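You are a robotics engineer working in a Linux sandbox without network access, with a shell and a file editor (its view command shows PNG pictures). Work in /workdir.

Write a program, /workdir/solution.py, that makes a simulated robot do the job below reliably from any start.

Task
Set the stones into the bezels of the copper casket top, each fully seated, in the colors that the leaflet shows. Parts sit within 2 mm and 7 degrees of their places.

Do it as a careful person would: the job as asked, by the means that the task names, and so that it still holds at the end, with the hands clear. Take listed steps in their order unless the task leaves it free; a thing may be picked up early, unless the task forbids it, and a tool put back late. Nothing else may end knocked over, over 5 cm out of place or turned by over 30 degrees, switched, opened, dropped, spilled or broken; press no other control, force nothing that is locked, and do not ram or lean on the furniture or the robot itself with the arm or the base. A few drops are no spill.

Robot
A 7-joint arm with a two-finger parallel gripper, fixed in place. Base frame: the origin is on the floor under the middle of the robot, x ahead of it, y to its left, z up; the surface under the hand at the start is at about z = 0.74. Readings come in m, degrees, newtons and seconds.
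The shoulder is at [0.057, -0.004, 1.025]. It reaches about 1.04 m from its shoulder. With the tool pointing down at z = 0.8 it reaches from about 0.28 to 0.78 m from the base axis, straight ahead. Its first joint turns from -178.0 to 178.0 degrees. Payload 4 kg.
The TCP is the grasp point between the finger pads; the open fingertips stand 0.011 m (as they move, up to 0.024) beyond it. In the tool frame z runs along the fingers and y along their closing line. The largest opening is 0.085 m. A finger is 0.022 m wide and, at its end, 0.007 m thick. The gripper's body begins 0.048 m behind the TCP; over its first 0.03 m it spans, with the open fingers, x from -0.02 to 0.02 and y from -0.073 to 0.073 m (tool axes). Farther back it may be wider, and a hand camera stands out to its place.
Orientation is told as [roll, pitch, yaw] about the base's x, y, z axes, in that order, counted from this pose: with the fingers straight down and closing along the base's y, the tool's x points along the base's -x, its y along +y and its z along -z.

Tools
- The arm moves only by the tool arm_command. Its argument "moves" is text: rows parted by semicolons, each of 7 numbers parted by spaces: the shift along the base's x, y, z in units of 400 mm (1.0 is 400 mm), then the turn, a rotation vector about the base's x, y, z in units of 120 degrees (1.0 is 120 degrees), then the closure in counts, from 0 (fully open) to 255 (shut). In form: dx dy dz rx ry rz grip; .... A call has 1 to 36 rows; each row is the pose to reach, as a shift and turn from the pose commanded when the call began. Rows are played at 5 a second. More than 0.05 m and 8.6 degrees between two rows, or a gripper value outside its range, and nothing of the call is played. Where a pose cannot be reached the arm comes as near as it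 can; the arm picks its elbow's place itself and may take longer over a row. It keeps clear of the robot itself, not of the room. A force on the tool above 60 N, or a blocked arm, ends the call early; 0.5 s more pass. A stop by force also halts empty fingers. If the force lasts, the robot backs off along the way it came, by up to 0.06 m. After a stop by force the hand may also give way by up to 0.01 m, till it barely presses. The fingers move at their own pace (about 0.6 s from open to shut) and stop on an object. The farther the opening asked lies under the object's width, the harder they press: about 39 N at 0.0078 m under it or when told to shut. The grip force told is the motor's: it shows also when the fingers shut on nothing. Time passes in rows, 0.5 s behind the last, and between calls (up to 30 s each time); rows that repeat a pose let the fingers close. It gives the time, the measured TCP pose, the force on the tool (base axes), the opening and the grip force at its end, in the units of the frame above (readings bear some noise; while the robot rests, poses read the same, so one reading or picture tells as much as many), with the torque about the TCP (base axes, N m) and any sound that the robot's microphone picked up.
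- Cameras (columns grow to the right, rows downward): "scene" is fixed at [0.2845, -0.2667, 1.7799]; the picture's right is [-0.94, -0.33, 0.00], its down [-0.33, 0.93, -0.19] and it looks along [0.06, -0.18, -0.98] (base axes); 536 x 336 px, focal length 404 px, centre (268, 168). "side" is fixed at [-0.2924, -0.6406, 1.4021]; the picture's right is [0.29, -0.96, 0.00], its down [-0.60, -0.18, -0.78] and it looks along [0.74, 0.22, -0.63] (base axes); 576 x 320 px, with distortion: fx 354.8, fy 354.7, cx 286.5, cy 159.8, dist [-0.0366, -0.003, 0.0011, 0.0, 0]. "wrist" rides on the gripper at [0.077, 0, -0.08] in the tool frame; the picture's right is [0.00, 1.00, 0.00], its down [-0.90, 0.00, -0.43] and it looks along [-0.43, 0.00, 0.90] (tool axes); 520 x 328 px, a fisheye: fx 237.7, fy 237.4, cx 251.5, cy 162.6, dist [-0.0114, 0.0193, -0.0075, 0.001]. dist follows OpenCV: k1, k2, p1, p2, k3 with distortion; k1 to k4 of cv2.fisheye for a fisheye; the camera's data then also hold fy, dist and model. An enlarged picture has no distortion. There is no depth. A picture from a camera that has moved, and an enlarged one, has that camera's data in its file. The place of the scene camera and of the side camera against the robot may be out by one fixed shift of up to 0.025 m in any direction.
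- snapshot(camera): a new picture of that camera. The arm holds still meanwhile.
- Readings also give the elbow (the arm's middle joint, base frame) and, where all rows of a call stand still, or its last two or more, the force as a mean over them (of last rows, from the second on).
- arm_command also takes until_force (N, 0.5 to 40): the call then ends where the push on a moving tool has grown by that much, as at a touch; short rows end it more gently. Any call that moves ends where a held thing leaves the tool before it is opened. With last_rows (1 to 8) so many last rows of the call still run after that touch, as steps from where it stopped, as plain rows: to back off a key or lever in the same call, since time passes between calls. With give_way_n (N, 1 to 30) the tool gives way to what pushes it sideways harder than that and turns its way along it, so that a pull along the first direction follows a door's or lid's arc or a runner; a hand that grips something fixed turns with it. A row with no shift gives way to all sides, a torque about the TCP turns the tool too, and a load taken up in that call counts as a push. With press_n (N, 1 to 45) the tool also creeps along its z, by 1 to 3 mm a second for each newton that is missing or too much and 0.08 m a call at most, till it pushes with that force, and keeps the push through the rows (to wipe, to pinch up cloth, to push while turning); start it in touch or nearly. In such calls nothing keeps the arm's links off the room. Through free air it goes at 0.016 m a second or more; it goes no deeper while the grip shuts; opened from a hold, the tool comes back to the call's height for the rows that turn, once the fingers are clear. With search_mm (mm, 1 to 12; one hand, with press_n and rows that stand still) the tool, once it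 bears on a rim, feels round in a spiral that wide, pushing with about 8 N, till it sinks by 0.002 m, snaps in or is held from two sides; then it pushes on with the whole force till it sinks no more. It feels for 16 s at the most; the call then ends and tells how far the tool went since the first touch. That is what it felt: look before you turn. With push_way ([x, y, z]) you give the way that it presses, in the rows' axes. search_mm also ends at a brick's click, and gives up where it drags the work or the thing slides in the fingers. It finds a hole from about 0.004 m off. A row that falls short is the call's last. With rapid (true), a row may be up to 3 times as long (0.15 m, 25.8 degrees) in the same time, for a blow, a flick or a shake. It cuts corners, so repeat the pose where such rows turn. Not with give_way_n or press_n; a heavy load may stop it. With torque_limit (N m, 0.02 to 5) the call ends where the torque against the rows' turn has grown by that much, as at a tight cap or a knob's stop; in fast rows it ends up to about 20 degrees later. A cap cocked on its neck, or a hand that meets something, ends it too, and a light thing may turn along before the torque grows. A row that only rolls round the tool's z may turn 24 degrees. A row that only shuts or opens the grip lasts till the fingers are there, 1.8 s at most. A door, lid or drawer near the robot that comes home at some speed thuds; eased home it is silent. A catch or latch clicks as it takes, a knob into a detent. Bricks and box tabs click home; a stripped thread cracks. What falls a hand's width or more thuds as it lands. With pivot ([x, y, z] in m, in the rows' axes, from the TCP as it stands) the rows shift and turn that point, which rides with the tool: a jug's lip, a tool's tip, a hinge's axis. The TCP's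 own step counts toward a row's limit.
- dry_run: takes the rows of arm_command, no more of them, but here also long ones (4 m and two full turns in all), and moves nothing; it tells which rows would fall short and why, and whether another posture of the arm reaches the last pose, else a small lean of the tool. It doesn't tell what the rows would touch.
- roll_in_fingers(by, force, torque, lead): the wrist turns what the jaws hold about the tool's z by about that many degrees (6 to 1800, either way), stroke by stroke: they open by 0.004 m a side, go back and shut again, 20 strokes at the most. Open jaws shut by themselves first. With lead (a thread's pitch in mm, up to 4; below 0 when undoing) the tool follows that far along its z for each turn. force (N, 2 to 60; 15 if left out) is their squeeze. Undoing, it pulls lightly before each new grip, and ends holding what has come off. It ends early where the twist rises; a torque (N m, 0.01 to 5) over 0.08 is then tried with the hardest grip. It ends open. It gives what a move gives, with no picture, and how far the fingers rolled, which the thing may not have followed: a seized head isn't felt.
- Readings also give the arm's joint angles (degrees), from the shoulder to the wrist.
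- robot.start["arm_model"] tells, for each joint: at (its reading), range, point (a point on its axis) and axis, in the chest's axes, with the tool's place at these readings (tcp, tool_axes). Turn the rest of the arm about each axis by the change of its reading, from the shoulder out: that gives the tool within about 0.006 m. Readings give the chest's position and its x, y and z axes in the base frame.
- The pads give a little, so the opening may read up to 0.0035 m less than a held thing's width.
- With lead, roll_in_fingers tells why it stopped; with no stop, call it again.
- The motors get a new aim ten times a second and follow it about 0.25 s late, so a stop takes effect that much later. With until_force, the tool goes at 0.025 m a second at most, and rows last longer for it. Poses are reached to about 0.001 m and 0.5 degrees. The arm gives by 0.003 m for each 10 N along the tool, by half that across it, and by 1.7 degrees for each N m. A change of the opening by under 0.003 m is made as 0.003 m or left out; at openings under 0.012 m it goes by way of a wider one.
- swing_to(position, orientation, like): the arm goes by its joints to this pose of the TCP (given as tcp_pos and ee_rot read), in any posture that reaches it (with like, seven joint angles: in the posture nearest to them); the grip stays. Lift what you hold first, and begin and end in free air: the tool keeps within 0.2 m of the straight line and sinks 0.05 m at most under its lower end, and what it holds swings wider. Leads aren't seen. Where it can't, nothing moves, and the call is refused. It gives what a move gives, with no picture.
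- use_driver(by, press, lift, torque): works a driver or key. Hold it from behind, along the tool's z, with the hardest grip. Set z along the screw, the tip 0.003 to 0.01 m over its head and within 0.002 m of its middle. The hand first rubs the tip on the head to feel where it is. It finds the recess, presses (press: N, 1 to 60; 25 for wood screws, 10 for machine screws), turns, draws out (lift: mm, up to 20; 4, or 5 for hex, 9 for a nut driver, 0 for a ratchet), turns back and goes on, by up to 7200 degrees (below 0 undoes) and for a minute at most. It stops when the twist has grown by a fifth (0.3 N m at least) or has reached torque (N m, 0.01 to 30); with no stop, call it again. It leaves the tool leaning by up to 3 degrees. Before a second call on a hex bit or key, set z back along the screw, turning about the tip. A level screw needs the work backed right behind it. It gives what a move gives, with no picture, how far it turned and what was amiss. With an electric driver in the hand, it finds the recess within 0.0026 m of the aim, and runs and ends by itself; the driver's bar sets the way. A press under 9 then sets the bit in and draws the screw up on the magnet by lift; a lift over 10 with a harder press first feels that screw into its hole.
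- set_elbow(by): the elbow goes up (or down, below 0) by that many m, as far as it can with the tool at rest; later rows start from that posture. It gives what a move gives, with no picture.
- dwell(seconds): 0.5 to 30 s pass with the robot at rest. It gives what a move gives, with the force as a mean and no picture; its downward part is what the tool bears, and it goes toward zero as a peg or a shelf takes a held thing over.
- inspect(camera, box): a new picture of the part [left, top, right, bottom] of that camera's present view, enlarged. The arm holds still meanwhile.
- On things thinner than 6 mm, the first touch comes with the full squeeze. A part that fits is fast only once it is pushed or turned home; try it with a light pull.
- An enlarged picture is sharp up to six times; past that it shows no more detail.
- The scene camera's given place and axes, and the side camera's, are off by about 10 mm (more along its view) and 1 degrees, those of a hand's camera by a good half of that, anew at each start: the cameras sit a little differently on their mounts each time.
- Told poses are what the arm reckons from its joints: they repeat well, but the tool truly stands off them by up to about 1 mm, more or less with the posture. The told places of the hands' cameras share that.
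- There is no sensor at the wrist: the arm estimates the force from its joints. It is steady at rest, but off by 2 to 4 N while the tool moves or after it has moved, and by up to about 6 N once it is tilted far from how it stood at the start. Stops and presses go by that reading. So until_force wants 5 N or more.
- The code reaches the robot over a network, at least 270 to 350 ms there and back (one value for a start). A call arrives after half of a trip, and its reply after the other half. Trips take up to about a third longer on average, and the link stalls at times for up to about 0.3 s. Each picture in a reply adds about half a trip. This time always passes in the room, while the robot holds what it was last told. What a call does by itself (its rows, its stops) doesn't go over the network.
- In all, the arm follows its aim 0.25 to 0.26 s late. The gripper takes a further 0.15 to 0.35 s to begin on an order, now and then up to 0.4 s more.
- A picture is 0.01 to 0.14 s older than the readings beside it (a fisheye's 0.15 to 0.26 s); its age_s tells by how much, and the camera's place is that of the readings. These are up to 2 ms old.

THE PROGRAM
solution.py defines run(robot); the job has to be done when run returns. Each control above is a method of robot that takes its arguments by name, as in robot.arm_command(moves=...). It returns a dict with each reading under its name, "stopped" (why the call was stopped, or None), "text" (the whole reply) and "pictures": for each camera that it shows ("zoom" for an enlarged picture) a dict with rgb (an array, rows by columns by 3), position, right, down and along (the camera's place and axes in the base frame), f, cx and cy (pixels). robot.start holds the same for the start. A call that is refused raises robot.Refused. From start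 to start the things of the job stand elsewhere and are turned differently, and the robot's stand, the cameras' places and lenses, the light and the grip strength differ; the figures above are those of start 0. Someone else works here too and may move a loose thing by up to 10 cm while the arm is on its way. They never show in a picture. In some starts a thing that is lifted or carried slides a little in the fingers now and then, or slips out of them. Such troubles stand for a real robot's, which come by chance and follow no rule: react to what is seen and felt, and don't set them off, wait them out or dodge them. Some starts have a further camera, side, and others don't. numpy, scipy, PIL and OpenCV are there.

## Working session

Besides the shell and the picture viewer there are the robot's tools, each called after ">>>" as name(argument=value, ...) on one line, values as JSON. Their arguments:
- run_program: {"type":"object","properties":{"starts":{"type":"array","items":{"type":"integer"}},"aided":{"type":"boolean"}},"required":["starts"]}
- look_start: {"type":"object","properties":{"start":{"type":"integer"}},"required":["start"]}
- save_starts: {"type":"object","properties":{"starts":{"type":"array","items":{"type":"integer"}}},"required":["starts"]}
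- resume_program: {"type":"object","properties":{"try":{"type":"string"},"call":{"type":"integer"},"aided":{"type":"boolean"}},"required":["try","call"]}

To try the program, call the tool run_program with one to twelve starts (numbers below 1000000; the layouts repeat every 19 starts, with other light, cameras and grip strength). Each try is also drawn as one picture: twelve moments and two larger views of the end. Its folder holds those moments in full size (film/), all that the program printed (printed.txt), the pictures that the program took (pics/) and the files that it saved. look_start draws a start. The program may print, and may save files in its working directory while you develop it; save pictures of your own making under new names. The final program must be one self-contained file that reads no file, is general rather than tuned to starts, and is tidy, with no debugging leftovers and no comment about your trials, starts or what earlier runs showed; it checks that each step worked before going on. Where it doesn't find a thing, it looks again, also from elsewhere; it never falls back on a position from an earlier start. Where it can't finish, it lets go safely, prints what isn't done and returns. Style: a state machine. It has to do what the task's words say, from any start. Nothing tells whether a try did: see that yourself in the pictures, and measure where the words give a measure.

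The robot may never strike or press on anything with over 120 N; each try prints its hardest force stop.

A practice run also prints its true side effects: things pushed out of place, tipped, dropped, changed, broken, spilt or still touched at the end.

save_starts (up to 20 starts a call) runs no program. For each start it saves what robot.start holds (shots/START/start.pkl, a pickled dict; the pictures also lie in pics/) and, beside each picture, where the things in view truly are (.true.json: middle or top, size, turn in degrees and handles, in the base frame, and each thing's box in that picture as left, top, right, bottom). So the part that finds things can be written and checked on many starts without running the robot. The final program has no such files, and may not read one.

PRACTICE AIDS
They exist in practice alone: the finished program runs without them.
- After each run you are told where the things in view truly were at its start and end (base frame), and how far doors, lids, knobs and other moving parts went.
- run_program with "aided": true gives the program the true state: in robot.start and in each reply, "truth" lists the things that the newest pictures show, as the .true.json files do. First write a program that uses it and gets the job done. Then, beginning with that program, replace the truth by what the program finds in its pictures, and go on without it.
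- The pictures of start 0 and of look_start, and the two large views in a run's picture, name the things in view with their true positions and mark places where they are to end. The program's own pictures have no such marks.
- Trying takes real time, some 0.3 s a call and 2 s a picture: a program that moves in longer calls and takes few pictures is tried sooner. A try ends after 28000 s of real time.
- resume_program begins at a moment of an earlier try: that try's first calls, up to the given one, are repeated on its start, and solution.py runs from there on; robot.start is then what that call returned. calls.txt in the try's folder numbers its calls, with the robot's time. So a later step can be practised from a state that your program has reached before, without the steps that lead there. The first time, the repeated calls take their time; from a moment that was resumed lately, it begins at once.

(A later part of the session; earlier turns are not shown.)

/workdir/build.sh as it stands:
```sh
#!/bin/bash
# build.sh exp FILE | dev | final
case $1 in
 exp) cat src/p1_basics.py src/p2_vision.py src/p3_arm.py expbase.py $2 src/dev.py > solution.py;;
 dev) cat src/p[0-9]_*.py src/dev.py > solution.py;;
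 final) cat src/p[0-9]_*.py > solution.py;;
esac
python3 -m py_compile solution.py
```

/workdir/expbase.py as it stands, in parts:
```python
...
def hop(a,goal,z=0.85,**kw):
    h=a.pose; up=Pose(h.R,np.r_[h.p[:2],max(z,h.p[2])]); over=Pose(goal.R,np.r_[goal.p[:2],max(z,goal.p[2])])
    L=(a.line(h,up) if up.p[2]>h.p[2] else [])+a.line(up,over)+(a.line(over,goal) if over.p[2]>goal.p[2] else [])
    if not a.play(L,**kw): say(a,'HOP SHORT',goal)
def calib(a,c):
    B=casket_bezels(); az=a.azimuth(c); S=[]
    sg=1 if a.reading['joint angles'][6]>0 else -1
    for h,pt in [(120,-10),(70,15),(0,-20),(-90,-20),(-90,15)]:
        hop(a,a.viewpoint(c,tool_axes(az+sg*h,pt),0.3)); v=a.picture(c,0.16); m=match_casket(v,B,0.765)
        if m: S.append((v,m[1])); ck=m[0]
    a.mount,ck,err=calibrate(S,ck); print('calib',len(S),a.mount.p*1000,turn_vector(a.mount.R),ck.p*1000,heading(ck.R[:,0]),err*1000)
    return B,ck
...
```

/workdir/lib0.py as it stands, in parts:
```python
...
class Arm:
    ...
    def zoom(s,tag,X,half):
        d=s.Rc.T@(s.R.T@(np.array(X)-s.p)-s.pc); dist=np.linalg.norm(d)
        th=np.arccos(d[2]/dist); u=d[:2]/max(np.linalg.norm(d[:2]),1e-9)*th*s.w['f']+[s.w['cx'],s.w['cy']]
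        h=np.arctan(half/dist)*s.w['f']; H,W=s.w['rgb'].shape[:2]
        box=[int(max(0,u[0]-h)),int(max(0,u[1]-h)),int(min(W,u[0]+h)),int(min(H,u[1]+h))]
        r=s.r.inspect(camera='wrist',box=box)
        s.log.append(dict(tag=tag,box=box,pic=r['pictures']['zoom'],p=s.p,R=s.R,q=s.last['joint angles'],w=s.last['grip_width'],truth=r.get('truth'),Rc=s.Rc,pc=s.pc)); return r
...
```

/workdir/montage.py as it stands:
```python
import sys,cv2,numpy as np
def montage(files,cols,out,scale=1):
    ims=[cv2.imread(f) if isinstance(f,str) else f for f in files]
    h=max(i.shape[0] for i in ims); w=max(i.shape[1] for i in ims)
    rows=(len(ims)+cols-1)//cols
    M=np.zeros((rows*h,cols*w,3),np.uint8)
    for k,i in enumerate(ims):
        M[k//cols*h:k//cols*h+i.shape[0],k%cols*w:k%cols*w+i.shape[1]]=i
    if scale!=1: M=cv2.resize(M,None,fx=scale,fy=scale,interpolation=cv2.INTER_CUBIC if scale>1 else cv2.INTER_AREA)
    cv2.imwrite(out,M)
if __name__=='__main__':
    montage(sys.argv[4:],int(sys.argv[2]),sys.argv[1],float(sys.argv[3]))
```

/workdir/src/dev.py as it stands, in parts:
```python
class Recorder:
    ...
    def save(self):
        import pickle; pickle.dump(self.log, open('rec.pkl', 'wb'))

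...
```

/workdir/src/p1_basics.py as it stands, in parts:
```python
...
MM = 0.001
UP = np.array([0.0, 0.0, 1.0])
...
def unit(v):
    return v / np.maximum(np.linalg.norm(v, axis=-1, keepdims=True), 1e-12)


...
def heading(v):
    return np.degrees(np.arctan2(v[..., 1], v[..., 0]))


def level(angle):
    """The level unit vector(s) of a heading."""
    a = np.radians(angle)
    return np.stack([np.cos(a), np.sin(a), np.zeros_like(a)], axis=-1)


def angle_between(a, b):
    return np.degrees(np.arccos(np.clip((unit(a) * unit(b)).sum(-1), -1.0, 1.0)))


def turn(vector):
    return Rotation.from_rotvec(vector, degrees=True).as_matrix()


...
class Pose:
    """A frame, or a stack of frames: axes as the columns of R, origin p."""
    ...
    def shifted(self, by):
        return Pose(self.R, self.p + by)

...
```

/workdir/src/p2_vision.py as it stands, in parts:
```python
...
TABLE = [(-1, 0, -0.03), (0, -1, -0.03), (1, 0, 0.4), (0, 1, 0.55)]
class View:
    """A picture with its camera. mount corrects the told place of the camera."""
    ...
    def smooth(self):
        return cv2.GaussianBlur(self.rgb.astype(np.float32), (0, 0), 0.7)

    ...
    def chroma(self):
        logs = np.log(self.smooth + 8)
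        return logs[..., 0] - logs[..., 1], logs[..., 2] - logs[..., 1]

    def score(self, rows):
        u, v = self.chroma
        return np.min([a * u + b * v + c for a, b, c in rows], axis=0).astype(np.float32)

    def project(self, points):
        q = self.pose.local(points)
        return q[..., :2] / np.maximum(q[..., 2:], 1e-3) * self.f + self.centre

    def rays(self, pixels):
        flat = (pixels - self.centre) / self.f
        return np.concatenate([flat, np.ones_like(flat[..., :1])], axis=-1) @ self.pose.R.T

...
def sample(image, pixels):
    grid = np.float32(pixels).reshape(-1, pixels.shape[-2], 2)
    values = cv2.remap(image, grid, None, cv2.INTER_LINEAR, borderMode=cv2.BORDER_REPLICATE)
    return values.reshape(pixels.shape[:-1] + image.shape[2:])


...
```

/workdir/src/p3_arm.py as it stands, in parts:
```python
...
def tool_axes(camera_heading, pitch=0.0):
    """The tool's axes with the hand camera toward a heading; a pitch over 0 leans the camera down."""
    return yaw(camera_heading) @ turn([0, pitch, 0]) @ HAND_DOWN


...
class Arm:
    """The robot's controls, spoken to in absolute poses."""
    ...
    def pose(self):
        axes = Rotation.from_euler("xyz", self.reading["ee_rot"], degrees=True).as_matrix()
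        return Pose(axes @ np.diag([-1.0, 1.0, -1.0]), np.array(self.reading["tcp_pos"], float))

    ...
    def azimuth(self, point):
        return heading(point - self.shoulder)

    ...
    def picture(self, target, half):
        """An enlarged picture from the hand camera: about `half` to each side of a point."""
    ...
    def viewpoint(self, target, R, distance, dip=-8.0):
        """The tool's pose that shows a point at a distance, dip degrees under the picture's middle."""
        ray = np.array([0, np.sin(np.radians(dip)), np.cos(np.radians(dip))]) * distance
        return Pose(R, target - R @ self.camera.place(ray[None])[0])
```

View /workdir/v/a.png

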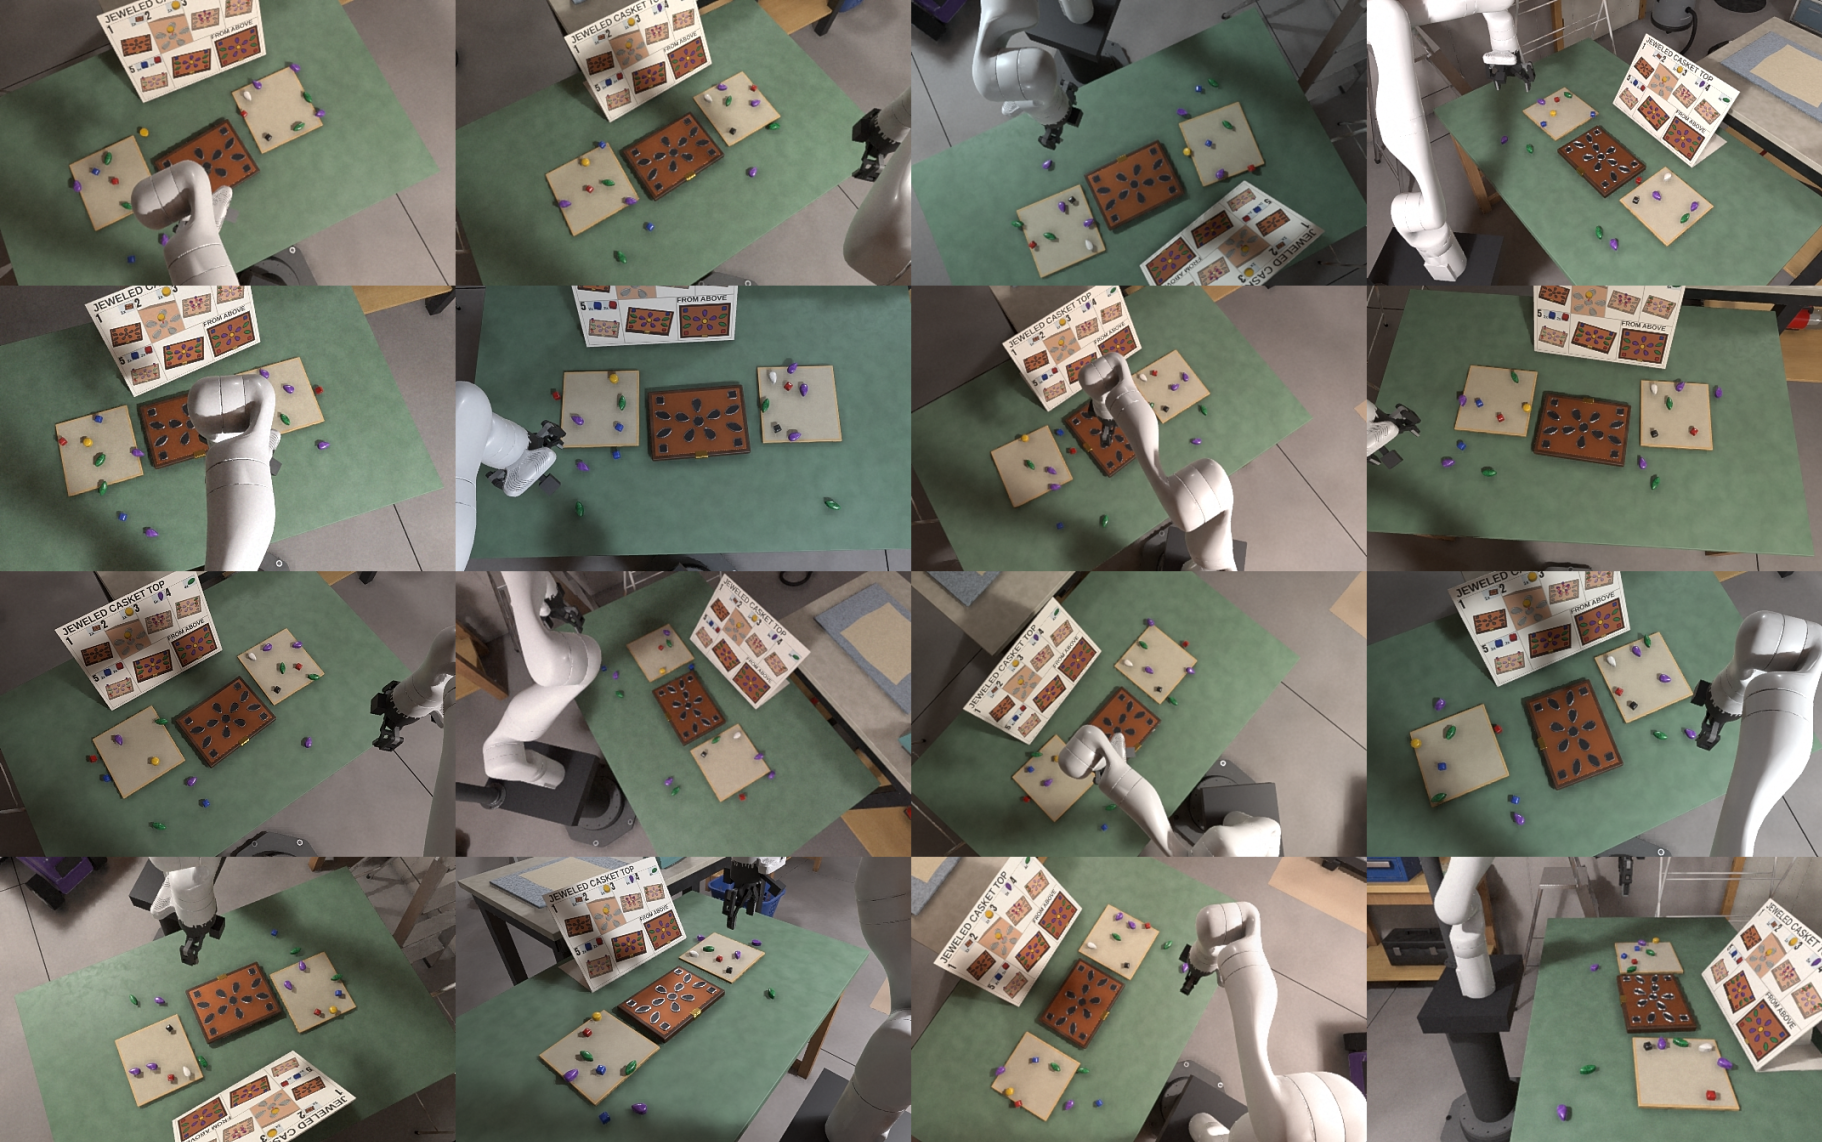

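```bash
cd /workdir && cat > t1.py <<'E'
import pickle
exec(open('src/p1_basics.py').read()+open('src/p2_vision.py').read()+open('src/p3_arm.py').read())
np.set_printoptions(suppress=True,precision=3,linewidth=200)
L=pickle.load(open('runs/006_start1/rec.pkl','rb'))
mount=Pose(turn([.26,.07,.06]),np.array([4.33,-5.03,7.56])*MM)
a=View(L[12][2]['pictures']['zoom'],mount); b=View(L[14][2]['pictures']['zoom'],mount)
def tri(pa,pb):
    A=0;B=0
    for v,p in((a,pa),(b,pb)):
        r=unit(v.rays(np.array(p,float)));M=np.eye(3)-np.outer(r,r);A=A+M;B=B+M@v.pose.p
    return np.linalg.solve(A,B)
bl=tri((8,378),(200,281)); br=tri((268,222),(490,278)); print(bl,br,np.linalg.norm(bl-br))
y1=tri((213,202),(444,231)); y2=tri((112,245),(333,238)); p=tri((97,30),(463,35)); print(y1,y2,p)
n=unit(np.cross(br-bl,p-bl)); print(n,np.degrees(np.arcsin(n[2])))
# gripper bulk from the side camera
for k in (17,20):
    v=View(L[k][2]['pictures']['zoom']); r=L[k-2][2]; print(r['tcp_pos'],r['ee_rot'],v.pose.p,v.f,v.size, v.project(np.array(r['tcp_pos'])))
print(L[0][2]['arm_model']); print(L[0][2].keys())
E
python3 t1.py; P=runs/006_start1/pics; python3 - <<'E'
from PIL import Image
P='/workdir/runs/006_start1/pics/'
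a=Image.open(P+'021_zoom.png').crop((170,0,410,240)).resize((720,720),Image.LANCZOS)
b=Image.open(P+'025_zoom.png').crop((190,0,430,240)).resize((720,720),Image.LANCZOS)
c=Image.new('RGB',(1440,720)); c.paste(a,(0,0)); c.paste(b,(720,0)); c.save('/workdir/v/a.png')
E
```

```text
[ 0.563 -0.586  0.739] [ 0.256 -0.824  0.781] 0.39141025726599205
[ 0.336 -0.84   0.8  ] [ 0.433 -0.713  0.825] [ 0.424 -0.856  0.974]
[-0.472  0.705  0.53 ] 31.991706187997618
[0.2398, -0.3306, 0.8394] [-0.2, 0.0, -172.1] [0.559 0.225 1.87 ] 1108.6 [576 320] [287.896 202.372]
[0.24, -0.3292, 0.8401] [-0.1, -0.2, -82.1] [0.559 0.225 1.87 ] 1108.6 [576 320] [285.725 203.091]
{'at': [-106.06, 23.92, -0.04, 82.24, 0.0, 73.84, -73.95], 'range': [[-175.0, 175.0], [-126.0, 126.0], [-175.0, 175.0], [2.0, 145.0], [-175.0, 175.0], [-117.0, 117.0], [-175.0, 175.0]], 'point': [[0.06, 0.0, -0.1284], [0.0548, 0.0015, 0.0], [0.0251, -0.0787, 0.1923], [0.0076, -0.1625, 0.3846], [-0.0415, -0.3566, 0.3266], [-0.0694, -0.4545, 0.2971], [-0.0692, -0.4545, 0.1297]], 'axis': [[0.0, 0.0, 1.0], [0.961, -0.2767, 0.0], [0.1122, 0.3897, -0.9141], [0.9611, -0.2762, 0.0003], [0.2652, 0.9231, 0.2784], [0.9611, -0.2762, 0.0002], [-0.0002, 0.0, 1.0]], 'slides': [False, False, False, False, False, False, False], 'tcp': [-0.0692, -0.4545, -0.0124], 'tool_axes': [[-1.0, -0.0004, -0.0002], [-0.0004, 1.0, 0.0], [0.0002, 0.0, -1.0]]}
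dict_keys(['stopped', 'text', 't', 'tcp_pos', 'ee_rot', 'ft_force', 'moment', 'grip_width', 'grasp_force', 'joint angles', 'elbow', 'chest position', 'chest axes', 'truth', 'pictures', 'arm_model'])
```

View /workdir/v/a.png

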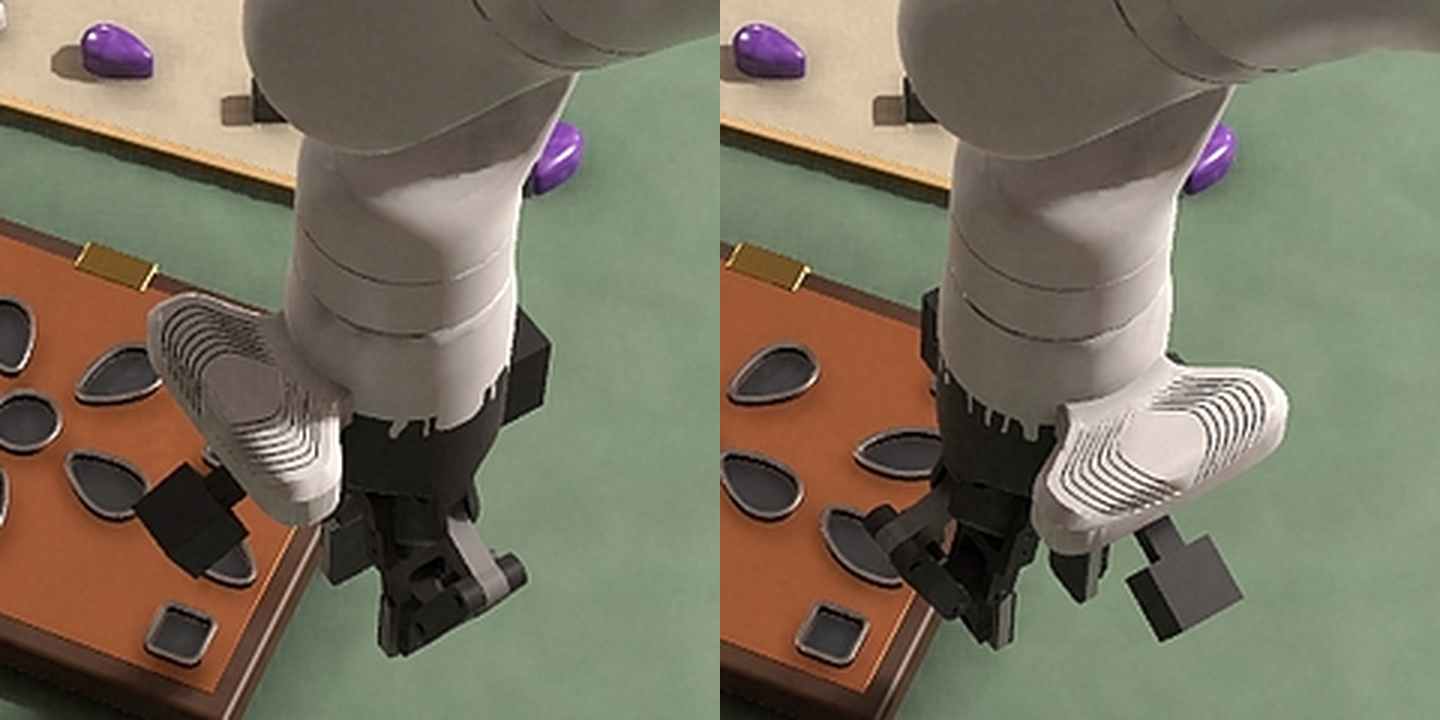

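```bash
cd /workdir && cat > explore4.py <<'E'
def run(robot):
    a=Arm(robot); th=robot.start['truth']
    c=np.array([t for t in th if 'casket' in t['name']][0]['centre'])+[0,0,0.012]
    az=a.azimuth(c); foot=np.r_[a.shoulder[:2],0.74]
    for d in (0,-20,-40,20,40):
        X=foot+0.55*level(az+d)
        hop(a,a.viewpoint(X,tool_axes(az+d,-25.5),0.42,0),z=1.0); a.picture(X,0.32)
    for d,r in ((15,0.42),(0,0.42),(-15,0.42)):
        X=c+0.2*level(az)+UP*0.08; eye=foot+r*level(az+d)+UP*0.28; ray=unit(X-eye)
        hop(a,a.viewpoint(X,tool_axes(heading(ray),-(angle_between(ray,-UP)+25.5-12)),np.linalg.norm(X-eye),-12),z=0.9); a.picture(X,0.27)
    B,ck=calib(a,c)
    seen={}
    for r in robot.log:
        for t in r[2].get('truth',[]): seen[tuple(t['centre'])]=t
    for X,t in seen.items():
        if 'black' in t['name'] or 'white' in t['name']:
            X=np.array(X); h=a.azimuth(X)
            for pt,dip in [(-35,-10),(-20,12)]:
                hop(a,a.viewpoint(X,tool_axes(h,pt),0.2,dip),z=0.86); a.picture(X,0.07)
    hop(a,a.pose.shifted(UP*0.1))
E
./build.sh exp explore4.py
```

```text
(no output)
```

>>> run_program(starts=[0,4,13,16], aided=true)

```text
start 0: the program ran to its end; ended at 54 s after 31 calls; force stops 0; side effects: none; picture: runs/007_start0/film.png
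truly, at the start (base frame, m): copper casket top middle [0.391, -0.376, 0.753], turned -129.0 degrees; yellow round cabochon middle [0.61, -0.411, 0.748], turned 165.0 degrees; purple teardrop cabochon middle [0.734, -0.194, 0.757], turned 122.0 degrees; purple teardrop cabochon middle [0.336, -0.671, 0.757], turned 161.0 degrees; purple teardrop cabochon middle [0.433, -0.136, 0.748], turned 119.0 degrees; purple teardrop cabochon middle [0.24, -0.766, 0.754], turned -176.0 degrees; purple teardrop cabochon middle [0.122, -0.648, 0.755], turned -137.0 degrees; green leaf cabochon middle [0.17, -0.585, 0.757], turned 51.0 degrees; green leaf cabochon middle [0.568, -0.19, 0.757], turned 5.0 degrees; green leaf cabochon middle [0.68, -0.299, 0.757], turned -81.0 degrees; green leaf cabochon middle [0.175, -0.684, 0.757], turned -37.0 degrees; red square cabochon middle [0.633, -0.244, 0.757], turned 120.0 degrees; blue square cabochon middle [0.504, -0.054, 0.748], turned -153.0 degrees; red square cabochon middle [0.342, -0.567, 0.757], turned 66.0 degrees; blue square cabochon middle [0.699, -0.251, 0.757], turned -6.0 degrees; black square cabochon middle [0.248, -0.523, 0.757], turned -23.0 degrees
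truly, at the end (base frame, m): copper casket top middle [0.391, -0.376, 0.753], turned -129.0 degrees; yellow round cabochon middle [0.61, -0.411, 0.748], turned 165.0 degrees; purple teardrop cabochon middle [0.734, -0.194, 0.757], turned 122.0 degrees; purple teardrop cabochon middle [0.336, -0.671, 0.757], turned 161.0 degrees; purple teardrop cabochon middle [0.433, -0.136, 0.748], turned 119.0 degrees; purple teardrop cabochon middle [0.24, -0.766, 0.754], turned -176.0 degrees; purple teardrop cabochon middle [0.122, -0.648, 0.755], turned -137.0 degrees; green leaf cabochon middle [0.17, -0.585, 0.757], turned 51.0 degrees; green leaf cabochon middle [0.568, -0.19, 0.757], turned 5.0 degrees; green leaf cabochon middle [0.68, -0.299, 0.757], turned -81.0 degrees; green leaf cabochon middle [0.175, -0.684, 0.757], turned -37.0 degrees; red square cabochon middle [0.633, -0.244, 0.757], turned 120.0 degrees; blue square cabochon middle [0.504, -0.054, 0.748], turned -153.0 degrees; red square cabochon middle [0.342, -0.567, 0.757], turned 66.0 degrees; blue square cabochon middle [0.699, -0.251, 0.757], turned -6.0 degrees; black square cabochon middle [0.248, -0.523, 0.757], turned -23.0 degrees
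HOP SHORT t 24.0 z 924.1 err [48.7 55.4  2.2] [ -1.2  -0.8 -16.4] F [3.4, 6.5, -0.3] w 85.3 0.0  {'out of reach, approached as far as the arm can': 'row 2 (row 2: joint 4, 7 at its end (1 is at the shoulder); short by 0.019 m and 4.0 degrees)'}
HOP SHORT t 25.6 z 923.5 err [124.  103.1  -1.1] [  1.1   1.1 -36.6] F [2.8, 6.4, -0.2] w 85.3 0.0  {'out of reach, approached as far as the arm can': 'row 1 (row 1: joint 4 at its end (1 is at the shoulder); short by 0.017 m and 4.0 degrees)'}
calib 5 [ 1.67 -0.23 12.53] [ 0.07  0.42 -0.04] [ 392.2  -377.58  765.35] -128.77966679028918 0.24207140794417242

start 4: the program ran to its end; ended at 58 s after 31 calls; force stops 0; side effects: none; picture: runs/007_start4/film.png
truly, at the start (base frame, m): copper casket top middle [0.482, -0.397, 0.753], turned -135.0 degrees; yellow round cabochon middle [0.691, -0.195, 0.757], turned -111.0 degrees; purple teardrop cabochon middle [0.752, -0.137, 0.757], turned -106.0 degrees; purple teardrop cabochon middle [0.342, -0.59, 0.757], turned 41.0 degrees; purple teardrop cabochon middle [0.543, -0.037, 0.748], turned -14.0 degrees; purple teardrop cabochon middle [0.312, -0.705, 0.757], turned -30.0 degrees; purple teardrop cabochon middle [0.163, -0.462, 0.748], turned 26.0 degrees; green leaf cabochon middle [0.198, -0.414, 0.748], turned -158.0 degrees; green leaf cabochon middle [0.51, -0.138, 0.748], turned 39.0 degrees; green leaf cabochon middle [0.803, -0.238, 0.757], turned -118.0 degrees; green leaf cabochon middle [0.267, -0.675, 0.757], turned 138.0 degrees; red square cabochon middle [0.77, -0.198, 0.757], turned -56.0 degrees; blue square cabochon middle [0.629, -0.168, 0.757], turned -148.0 degrees; red square cabochon middle [0.403, -0.53, 0.749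], turned 69.0 degrees; blue square cabochon middle [0.701, -0.349, 0.757], turned -86.0 degrees; cabochon board middle [0.71, -0.221, 0.744], turned -133.0 degrees
truly, at the end (base frame, m): copper casket top middle [0.482, -0.397, 0.753], turned -135.0 degrees; yellow round cabochon middle [0.691, -0.195, 0.757], turned -111.0 degrees; purple teardrop cabochon middle [0.752, -0.137, 0.757], turned -106.0 degrees; purple teardrop cabochon middle [0.342, -0.59, 0.757], turned 41.0 degrees; purple teardrop cabochon middle [0.543, -0.037, 0.748], turned -14.0 degrees; purple teardrop cabochon middle [0.312, -0.705, 0.757], turned -30.0 degrees; purple teardrop cabochon middle [0.163, -0.462, 0.748], turned 26.0 degrees; green leaf cabochon middle [0.198, -0.414, 0.748], turned -158.0 degrees; green leaf cabochon middle [0.51, -0.138, 0.748], turned 39.0 degrees; green leaf cabochon middle [0.803, -0.238, 0.757], turned -118.0 degrees; green leaf cabochon middle [0.267, -0.675, 0.757], turned 138.0 degrees; red square cabochon middle [0.77, -0.198, 0.757], turned -56.0 degrees; blue square cabochon middle [0.629, -0.168, 0.757], turned -148.0 degrees; red square cabochon middle [0.403, -0.53, 0.749], turned 69.0 degrees; blue square cabochon middle [0.701, -0.349, 0.757], turned -86.0 degrees; black square cabochon middle [0.319, -0.523, 0.757], turned -23.0 degrees
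HOP SHORT t 24.4 z 928.5 err [52.6 75.6  1.3] [ -1.3  -0.9 -16.4] F [0.3, 1.5, -1.6] w 85.3 0.0  {'out of reach, approached as far as the arm can': 'row 1 (row 1: joint 4 at its end (1 is at the shoulder); short by 0.022 m and 4.0 degrees)'}
HOP SHORT t 26.9 z 928.4 err [125.3 130.7  -0.7] [  0.    0.2 -32.6] F [-1.1, 1.8, -1.1] w 85.3 0.1  {'out of reach, approached as far as the arm can': 'row 1 (row 1: joint 4 at its end (1 is at the shoulder); short by 0.022 m and 4.0 degrees)'}
calib 5 [ 2.87 -4.19 -6.63] [-0.06 -0.14 -0.06] [ 482.74 -398.03  763.49] -134.404397460525 0.1309741425059867

start 13: the program ran to its end; ended at 56 s after 32 calls; force stops 0; side effects: none; picture: runs/007_start13/film.png
truly, at the start (base frame, m): copper casket top middle [0.425, -0.422, 0.753], turned -137.0 degrees; yellow round cabochon middle [0.555, -0.285, 0.757], turned 124.0 degrees; purple teardrop cabochon middle [0.744, -0.255, 0.757], turned -106.0 degrees; purple teardrop cabochon middle [0.235, -0.774, 0.749], turned 156.0 degrees; purple teardrop cabochon middle [0.498, -0.101, 0.748], turned -173.0 degrees; purple teardrop cabochon middle [0.287, -0.717, 0.757], turned -56.0 degrees; purple teardrop cabochon middle [0.13, -0.418, 0.748], turned 141.0 degrees; green leaf cabochon middle [0.102, -0.448, 0.748], turned 149.0 degrees; green leaf cabochon middle [0.416, -0.142, 0.748], turned 66.0 degrees; green leaf cabochon middle [0.692, -0.279, 0.757], turned 46.0 degrees; green leaf cabochon middle [0.315, -0.554, 0.757], turned -40.0 degrees; red square cabochon middle [0.663, -0.251, 0.757], turned -29.0 degrees; blue square cabochon middle [0.516, -0.044, 0.748], turned -146.0 degrees; red square cabochon middle [0.133, -0.68, 0.749],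 turned 29.0 degrees; blue square cabochon middle [0.602, -0.397, 0.748], turned 53.0 degrees; cabochon board middle [0.649, -0.25, 0.744], turned -135.0 degrees
truly, at the end (base frame, m): copper casket top middle [0.425, -0.422, 0.753], turned -137.0 degrees; yellow round cabochon middle [0.555, -0.285, 0.757], turned 124.0 degrees; purple teardrop cabochon middle [0.744, -0.255, 0.757], turned -106.0 degrees; purple teardrop cabochon middle [0.235, -0.774, 0.749], turned 156.0 degrees; purple teardrop cabochon middle [0.498, -0.101, 0.748], turned -173.0 degrees; purple teardrop cabochon middle [0.287, -0.717, 0.757], turned -56.0 degrees; purple teardrop cabochon middle [0.13, -0.418, 0.748], turned 141.0 degrees; green leaf cabochon middle [0.102, -0.448, 0.748], turned 149.0 degrees; green leaf cabochon middle [0.416, -0.142, 0.748], turned 66.0 degrees; green leaf cabochon middle [0.692, -0.279, 0.757], turned 46.0 degrees; green leaf cabochon middle [0.315, -0.554, 0.757], turned -40.0 degrees; red square cabochon middle [0.663, -0.251, 0.757], turned -29.0 degrees; blue square cabochon middle [0.516, -0.044, 0.748], turned -146.0 degrees; red square cabochon middle [0.133, -0.68, 0.749], turned 29.0 degrees; blue square cabochon middle [0.602, -0.397, 0.748], turned 53.0 degrees; black square cabochon middle [0.251, -0.52, 0.757], turned -25.0 degrees
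HOP SHORT t 25.9 z 928.0 err [58.3 65.2  1.8] [ -1.7  -1.2 -16.4] F [-2.0, 1.8, 1.9] w 85.2 0.0  {'out of reach, approached as far as the arm can': 'row 1 (row 1: joint 4, 7 at its end (1 is at the shoulder); short by 0.019 m and 4.0 degrees)'}
HOP SHORT t 27.6 z 927.3 err [135.9 112.6  -1. ] [ -0.   -0.1 -33.5] F [-2.2, 2.5, 1.8] w 85.2 0.2  {'out of reach, approached as far as the arm can': 'row 1 (row 1: joint 4, 7 at its end (1 is at the shoulder); short by 0.021 m and 4.0 degrees)'}
calib 5 [-0.82  4.76  6.73] [ 0.06  0.19 -0.08] [ 425.79 -422.72  764.38] -137.33040312515467 0.12856134400859176

start 16: the program ran to its end; ended at 54 s after 31 calls; force stops 0; side effects: none; picture: runs/007_start16/film.png
truly, at the start (base frame, m): copper casket top middle [0.376, -0.392, 0.753], turned 132.0 degrees; yellow round cabochon middle [0.754, -0.213, 0.757], turned -70.0 degrees; purple teardrop cabochon middle [0.747, -0.333, 0.749], turned -109.0 degrees; purple teardrop cabochon middle [0.293, -0.681, 0.757], turned -34.0 degrees; purple teardrop cabochon middle [0.42, -0.135, 0.748], turned 153.0 degrees; purple teardrop cabochon middle [0.192, -0.63, 0.757], turned 4.0 degrees; purple teardrop cabochon middle [0.079, -0.506, 0.748], turned 163.0 degrees; green leaf cabochon middle [0.152, -0.471, 0.748], turned 1.0 degrees; green leaf cabochon middle [0.631, -0.108, 0.757], turned 50.0 degrees; green leaf cabochon middle [0.681, -0.273, 0.757], turned 88.0 degrees; green leaf cabochon middle [0.276, -0.723, 0.757], turned -53.0 degrees; red square cabochon middle [0.568, -0.329, 0.749], turned -144.0 degrees; blue square cabochon middle [0.447, -0.173, 0.748], turned -83.0 degrees; red square cabochon middle [0.299, -0.547, 0.757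], turned -100.0 degrees; blue square cabochon middle [0.66, -0.183, 0.757], turned -149.0 degrees; black square cabochon middle [0.248, -0.523, 0.757], turned -23.0 degrees
truly, at the end (base frame, m): copper casket top middle [0.376, -0.392, 0.753], turned 132.0 degrees; yellow round cabochon middle [0.754, -0.213, 0.757], turned -70.0 degrees; purple teardrop cabochon middle [0.747, -0.333, 0.749], turned -109.0 degrees; purple teardrop cabochon middle [0.293, -0.681, 0.757], turned -34.0 degrees; purple teardrop cabochon middle [0.42, -0.135, 0.748], turned 153.0 degrees; purple teardrop cabochon middle [0.192, -0.63, 0.757], turned 4.0 degrees; purple teardrop cabochon middle [0.079, -0.506, 0.748], turned 163.0 degrees; green leaf cabochon middle [0.152, -0.471, 0.748], turned 1.0 degrees; green leaf cabochon middle [0.631, -0.108, 0.757], turned 50.0 degrees; green leaf cabochon middle [0.681, -0.273, 0.757], turned 88.0 degrees; green leaf cabochon middle [0.276, -0.723, 0.757], turned -53.0 degrees; red square cabochon middle [0.568, -0.329, 0.749], turned -144.0 degrees; blue square cabochon middle [0.447, -0.173, 0.748], turned -83.0 degrees; red square cabochon middle [0.299, -0.547, 0.757], turned -100.0 degrees; blue square cabochon middle [0.66, -0.183, 0.757], turned -149.0 degrees; black square cabochon middle [0.248, -0.523, 0.757], turned -23.0 degrees
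HOP SHORT t 23.7 z 923.2 err [51.7 53.1  1.7] [ -1.6  -0.4 -16.4] F [2.2, -0.2, -2.0] w 85.2 0.1  {'out of reach, approached as far as the arm can': 'row 2 (row 2: joint 4, 7 at its end (1 is at the shoulder); short by 0.02 m and 4.0 degrees)'}
HOP SHORT t 25.3 z 923.3 err [128.7  98.8  -0.9] [  0.8   1.3 -36.5] F [2.0, -0.1, -2.1] w 85.2 0.1  {'out of reach, approached as far as the arm can': 'row 1 (row 1: joint 4 at its end (1 is at the shoulder); short by 0.017 m and 4.0 degrees)'}
calib 5 [-0.21  4.85 -2.91] [ 0.22  0.02 -0.  ] [ 373.97 -393.25  765.02] 131.88466517942948 0.1486706225356536
```

```bash
ls /workdir/runs
```

```text
002_start3
003_start3
004_start1
006_start1
007_start0
007_start13
007_start16
007_start4
```

```bash
cd /workdir && python3 - <<'E'
import glob
from montage import montage
fs=[]
for s in (0,4,13,16):
    z=sorted(glob.glob(f'runs/007_start{s}/pics/*zoom.png')); fs+=[z[k] for k in (0,2,4,5,7)]+z[13:14]
montage(fs,6,'v/a.png',0.62)
E
```

```text
(no output)
```

View /workdir/v/a.png

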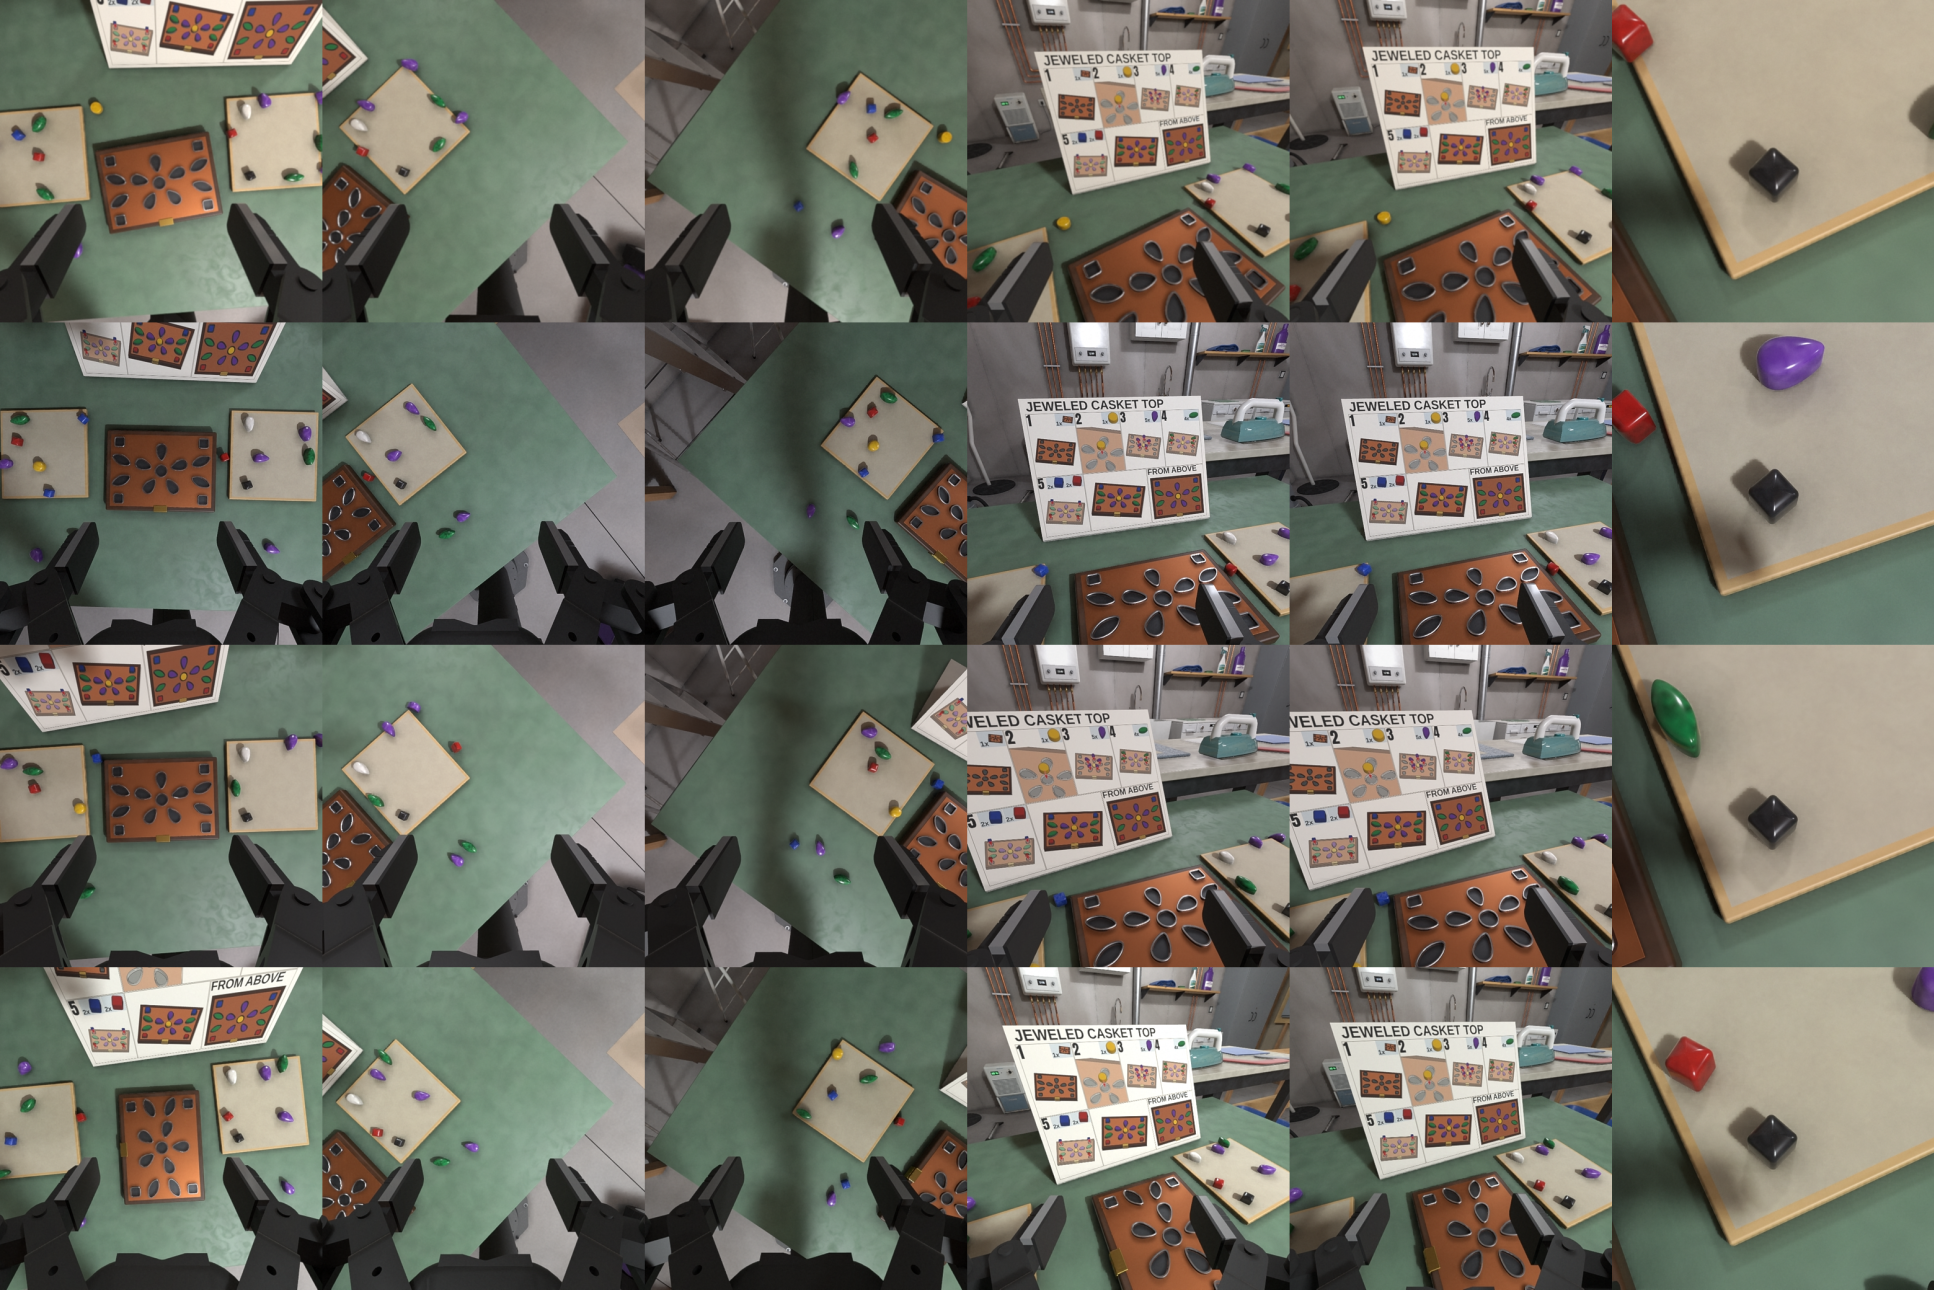

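```bash
cd /workdir && cat > tl.py <<'E'
import pickle,glob,json,sys,time
src=''.join(open(f).read() for f in sorted(glob.glob('/workdir/src/p[0-9]_*.py')))
open('/tmp/sol.py','w').write(src); exec(compile(src,'/tmp/sol.py','exec'))
np.set_printoptions(suppress=True,precision=3,linewidth=200)
class Fake:
    def __init__(s,start): s.start=start
def load(d):
    L=pickle.load(open(f'/workdir/runs/{d}/rec.pkl','rb')); return L
def truths(L):
    seen={}
    for r in L:
        if isinstance(r[2],dict):
            for t in r[2].get('truth',[]): seen[tuple(t['centre'])]=t
    return list(seen.values())
def save(ims,cols,out='/workdir/v/a.png',scale=1):
    h=max(i.shape[0] for i in ims); w=max(i.shape[1] for i in ims); rows=-(-len(ims)//cols)
    M=np.zeros((rows*h,cols*w,3),np.uint8)
    for k,i in enumerate(ims):
        if i.ndim==2: i=np.dstack([i]*3)
        M[k//cols*h:k//cols*h+i.shape[0],k%cols*w:k%cols*w+i.shape[1]]=i
    if scale!=1: M=cv2.resize(M,None,fx=scale,fy=scale,interpolation=cv2.INTER_AREA)
    cv2.imwrite(out,M[...,::-1])
MOUNT={0:([1.67,-.23,12.53],[.07,.42,-.04]),4:([2.87,-4.19,-6.63],[-.06,-.14,-.06]),13:([-.82,4.76,6.73],[.06,.19,-.08]),16:([-.21,4.85,-2.91],[.22,.02,0])}
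E
cat > t1.py <<'E'
exec(open('tl.py').read())
ims=[]
for s in (0,4,13,16):
    L=load(f'007_start{s}'); m=Pose(turn(MOUNT[s][1]),np.array(MOUNT[s][0])*MM)
    V=[View(r[2]['pictures']['zoom'],m) for r in L if r[0]=='inspect']; T=truths(L)
    v=V[1]; u,w=v.chroma
    def at(X,v=v):
        p=v.project(np.array(X,float))[None]; return np.r_[sample(v.chroma[0],p),sample(v.chroma[1],p),sample(v.smooth,p)[0].round()]
    print(s,v.f,[ (t['name'],t['centre'],t['size'],t['yaw']) for t in T if 'cabochon' not in t['name'] or 'board' in t['name']])
    for t in T:
        if t['name'][:5] in('black','white'): print('  ',t['name'],at(t['centre']))
    for vv in (V[1],V[3]):
        b=vv.smooth.mean(2); u,w=vv.chroma; k=(vv.score(TABLE)>0); print('   table',np.percentile(u[k],[5,50,95]),np.percentile(w[k],[5,50,95]))
    u,w=v.chroma
    ims+=[v.rgb,np.uint8(np.clip(128+u*400,0,255)),np.uint8(np.clip(128+w*400,0,255))]
save(ims,6,scale=0.62)
E
python3 t1.py
```

```text
0 279.2 [('copper casket top', [0.391, -0.376, 0.753], [0.26, 0.192, 0.026], -129.0), ('cabochon board', [0.637, -0.241, 0.744], [0.21, 0.215, 0.009], -134.0)]
   black square cabochon [ 0.06  -0.022 51.    48.    46.   ]
   table [-0.174 -0.151 -0.104] [-0.186 -0.162 -0.112]
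   table [-0.17  -0.142 -0.078] [-0.209 -0.174 -0.102]
4 279.2 [('copper casket top', [0.482, -0.397, 0.753], [0.26, 0.192, 0.026], -135.0), ('cabochon board', [0.71, -0.221, 0.744], [0.21, 0.215, 0.009], -133.0)]
   black square cabochon [ 0.038  0.035 49.    47.    49.   ]
   table [-0.203 -0.181 -0.12 ] [-0.131 -0.108 -0.061]
   table [-0.201 -0.171 -0.1  ] [-0.16  -0.121 -0.057]
13 278.6 [('copper casket top', [0.425, -0.422, 0.753], [0.26, 0.192, 0.026], -137.0), ('cabochon board', [0.649, -0.25, 0.744], [0.21, 0.215, 0.009], -135.0)]
   black square cabochon [ 0.038  0.024 43.    41.    42.   ]
   table [-0.184 -0.161 -0.111] [-0.149 -0.127 -0.08 ]
   table [-0.179 -0.145 -0.078] [-0.179 -0.139 -0.069]
16 279.6 [('copper casket top', [0.376, -0.392, 0.753], [0.26, 0.192, 0.026], 132.0), ('cabochon board', [0.639, -0.23, 0.744], [0.21, 0.215, 0.009], -136.0)]
   black square cabochon [ 0.04   0.005 51.    48.    49.   ]
   table [-0.204 -0.183 -0.111] [-0.171 -0.147 -0.096]
   table [-0.204 -0.175 -0.087] [-0.203 -0.162 -0.097]
```

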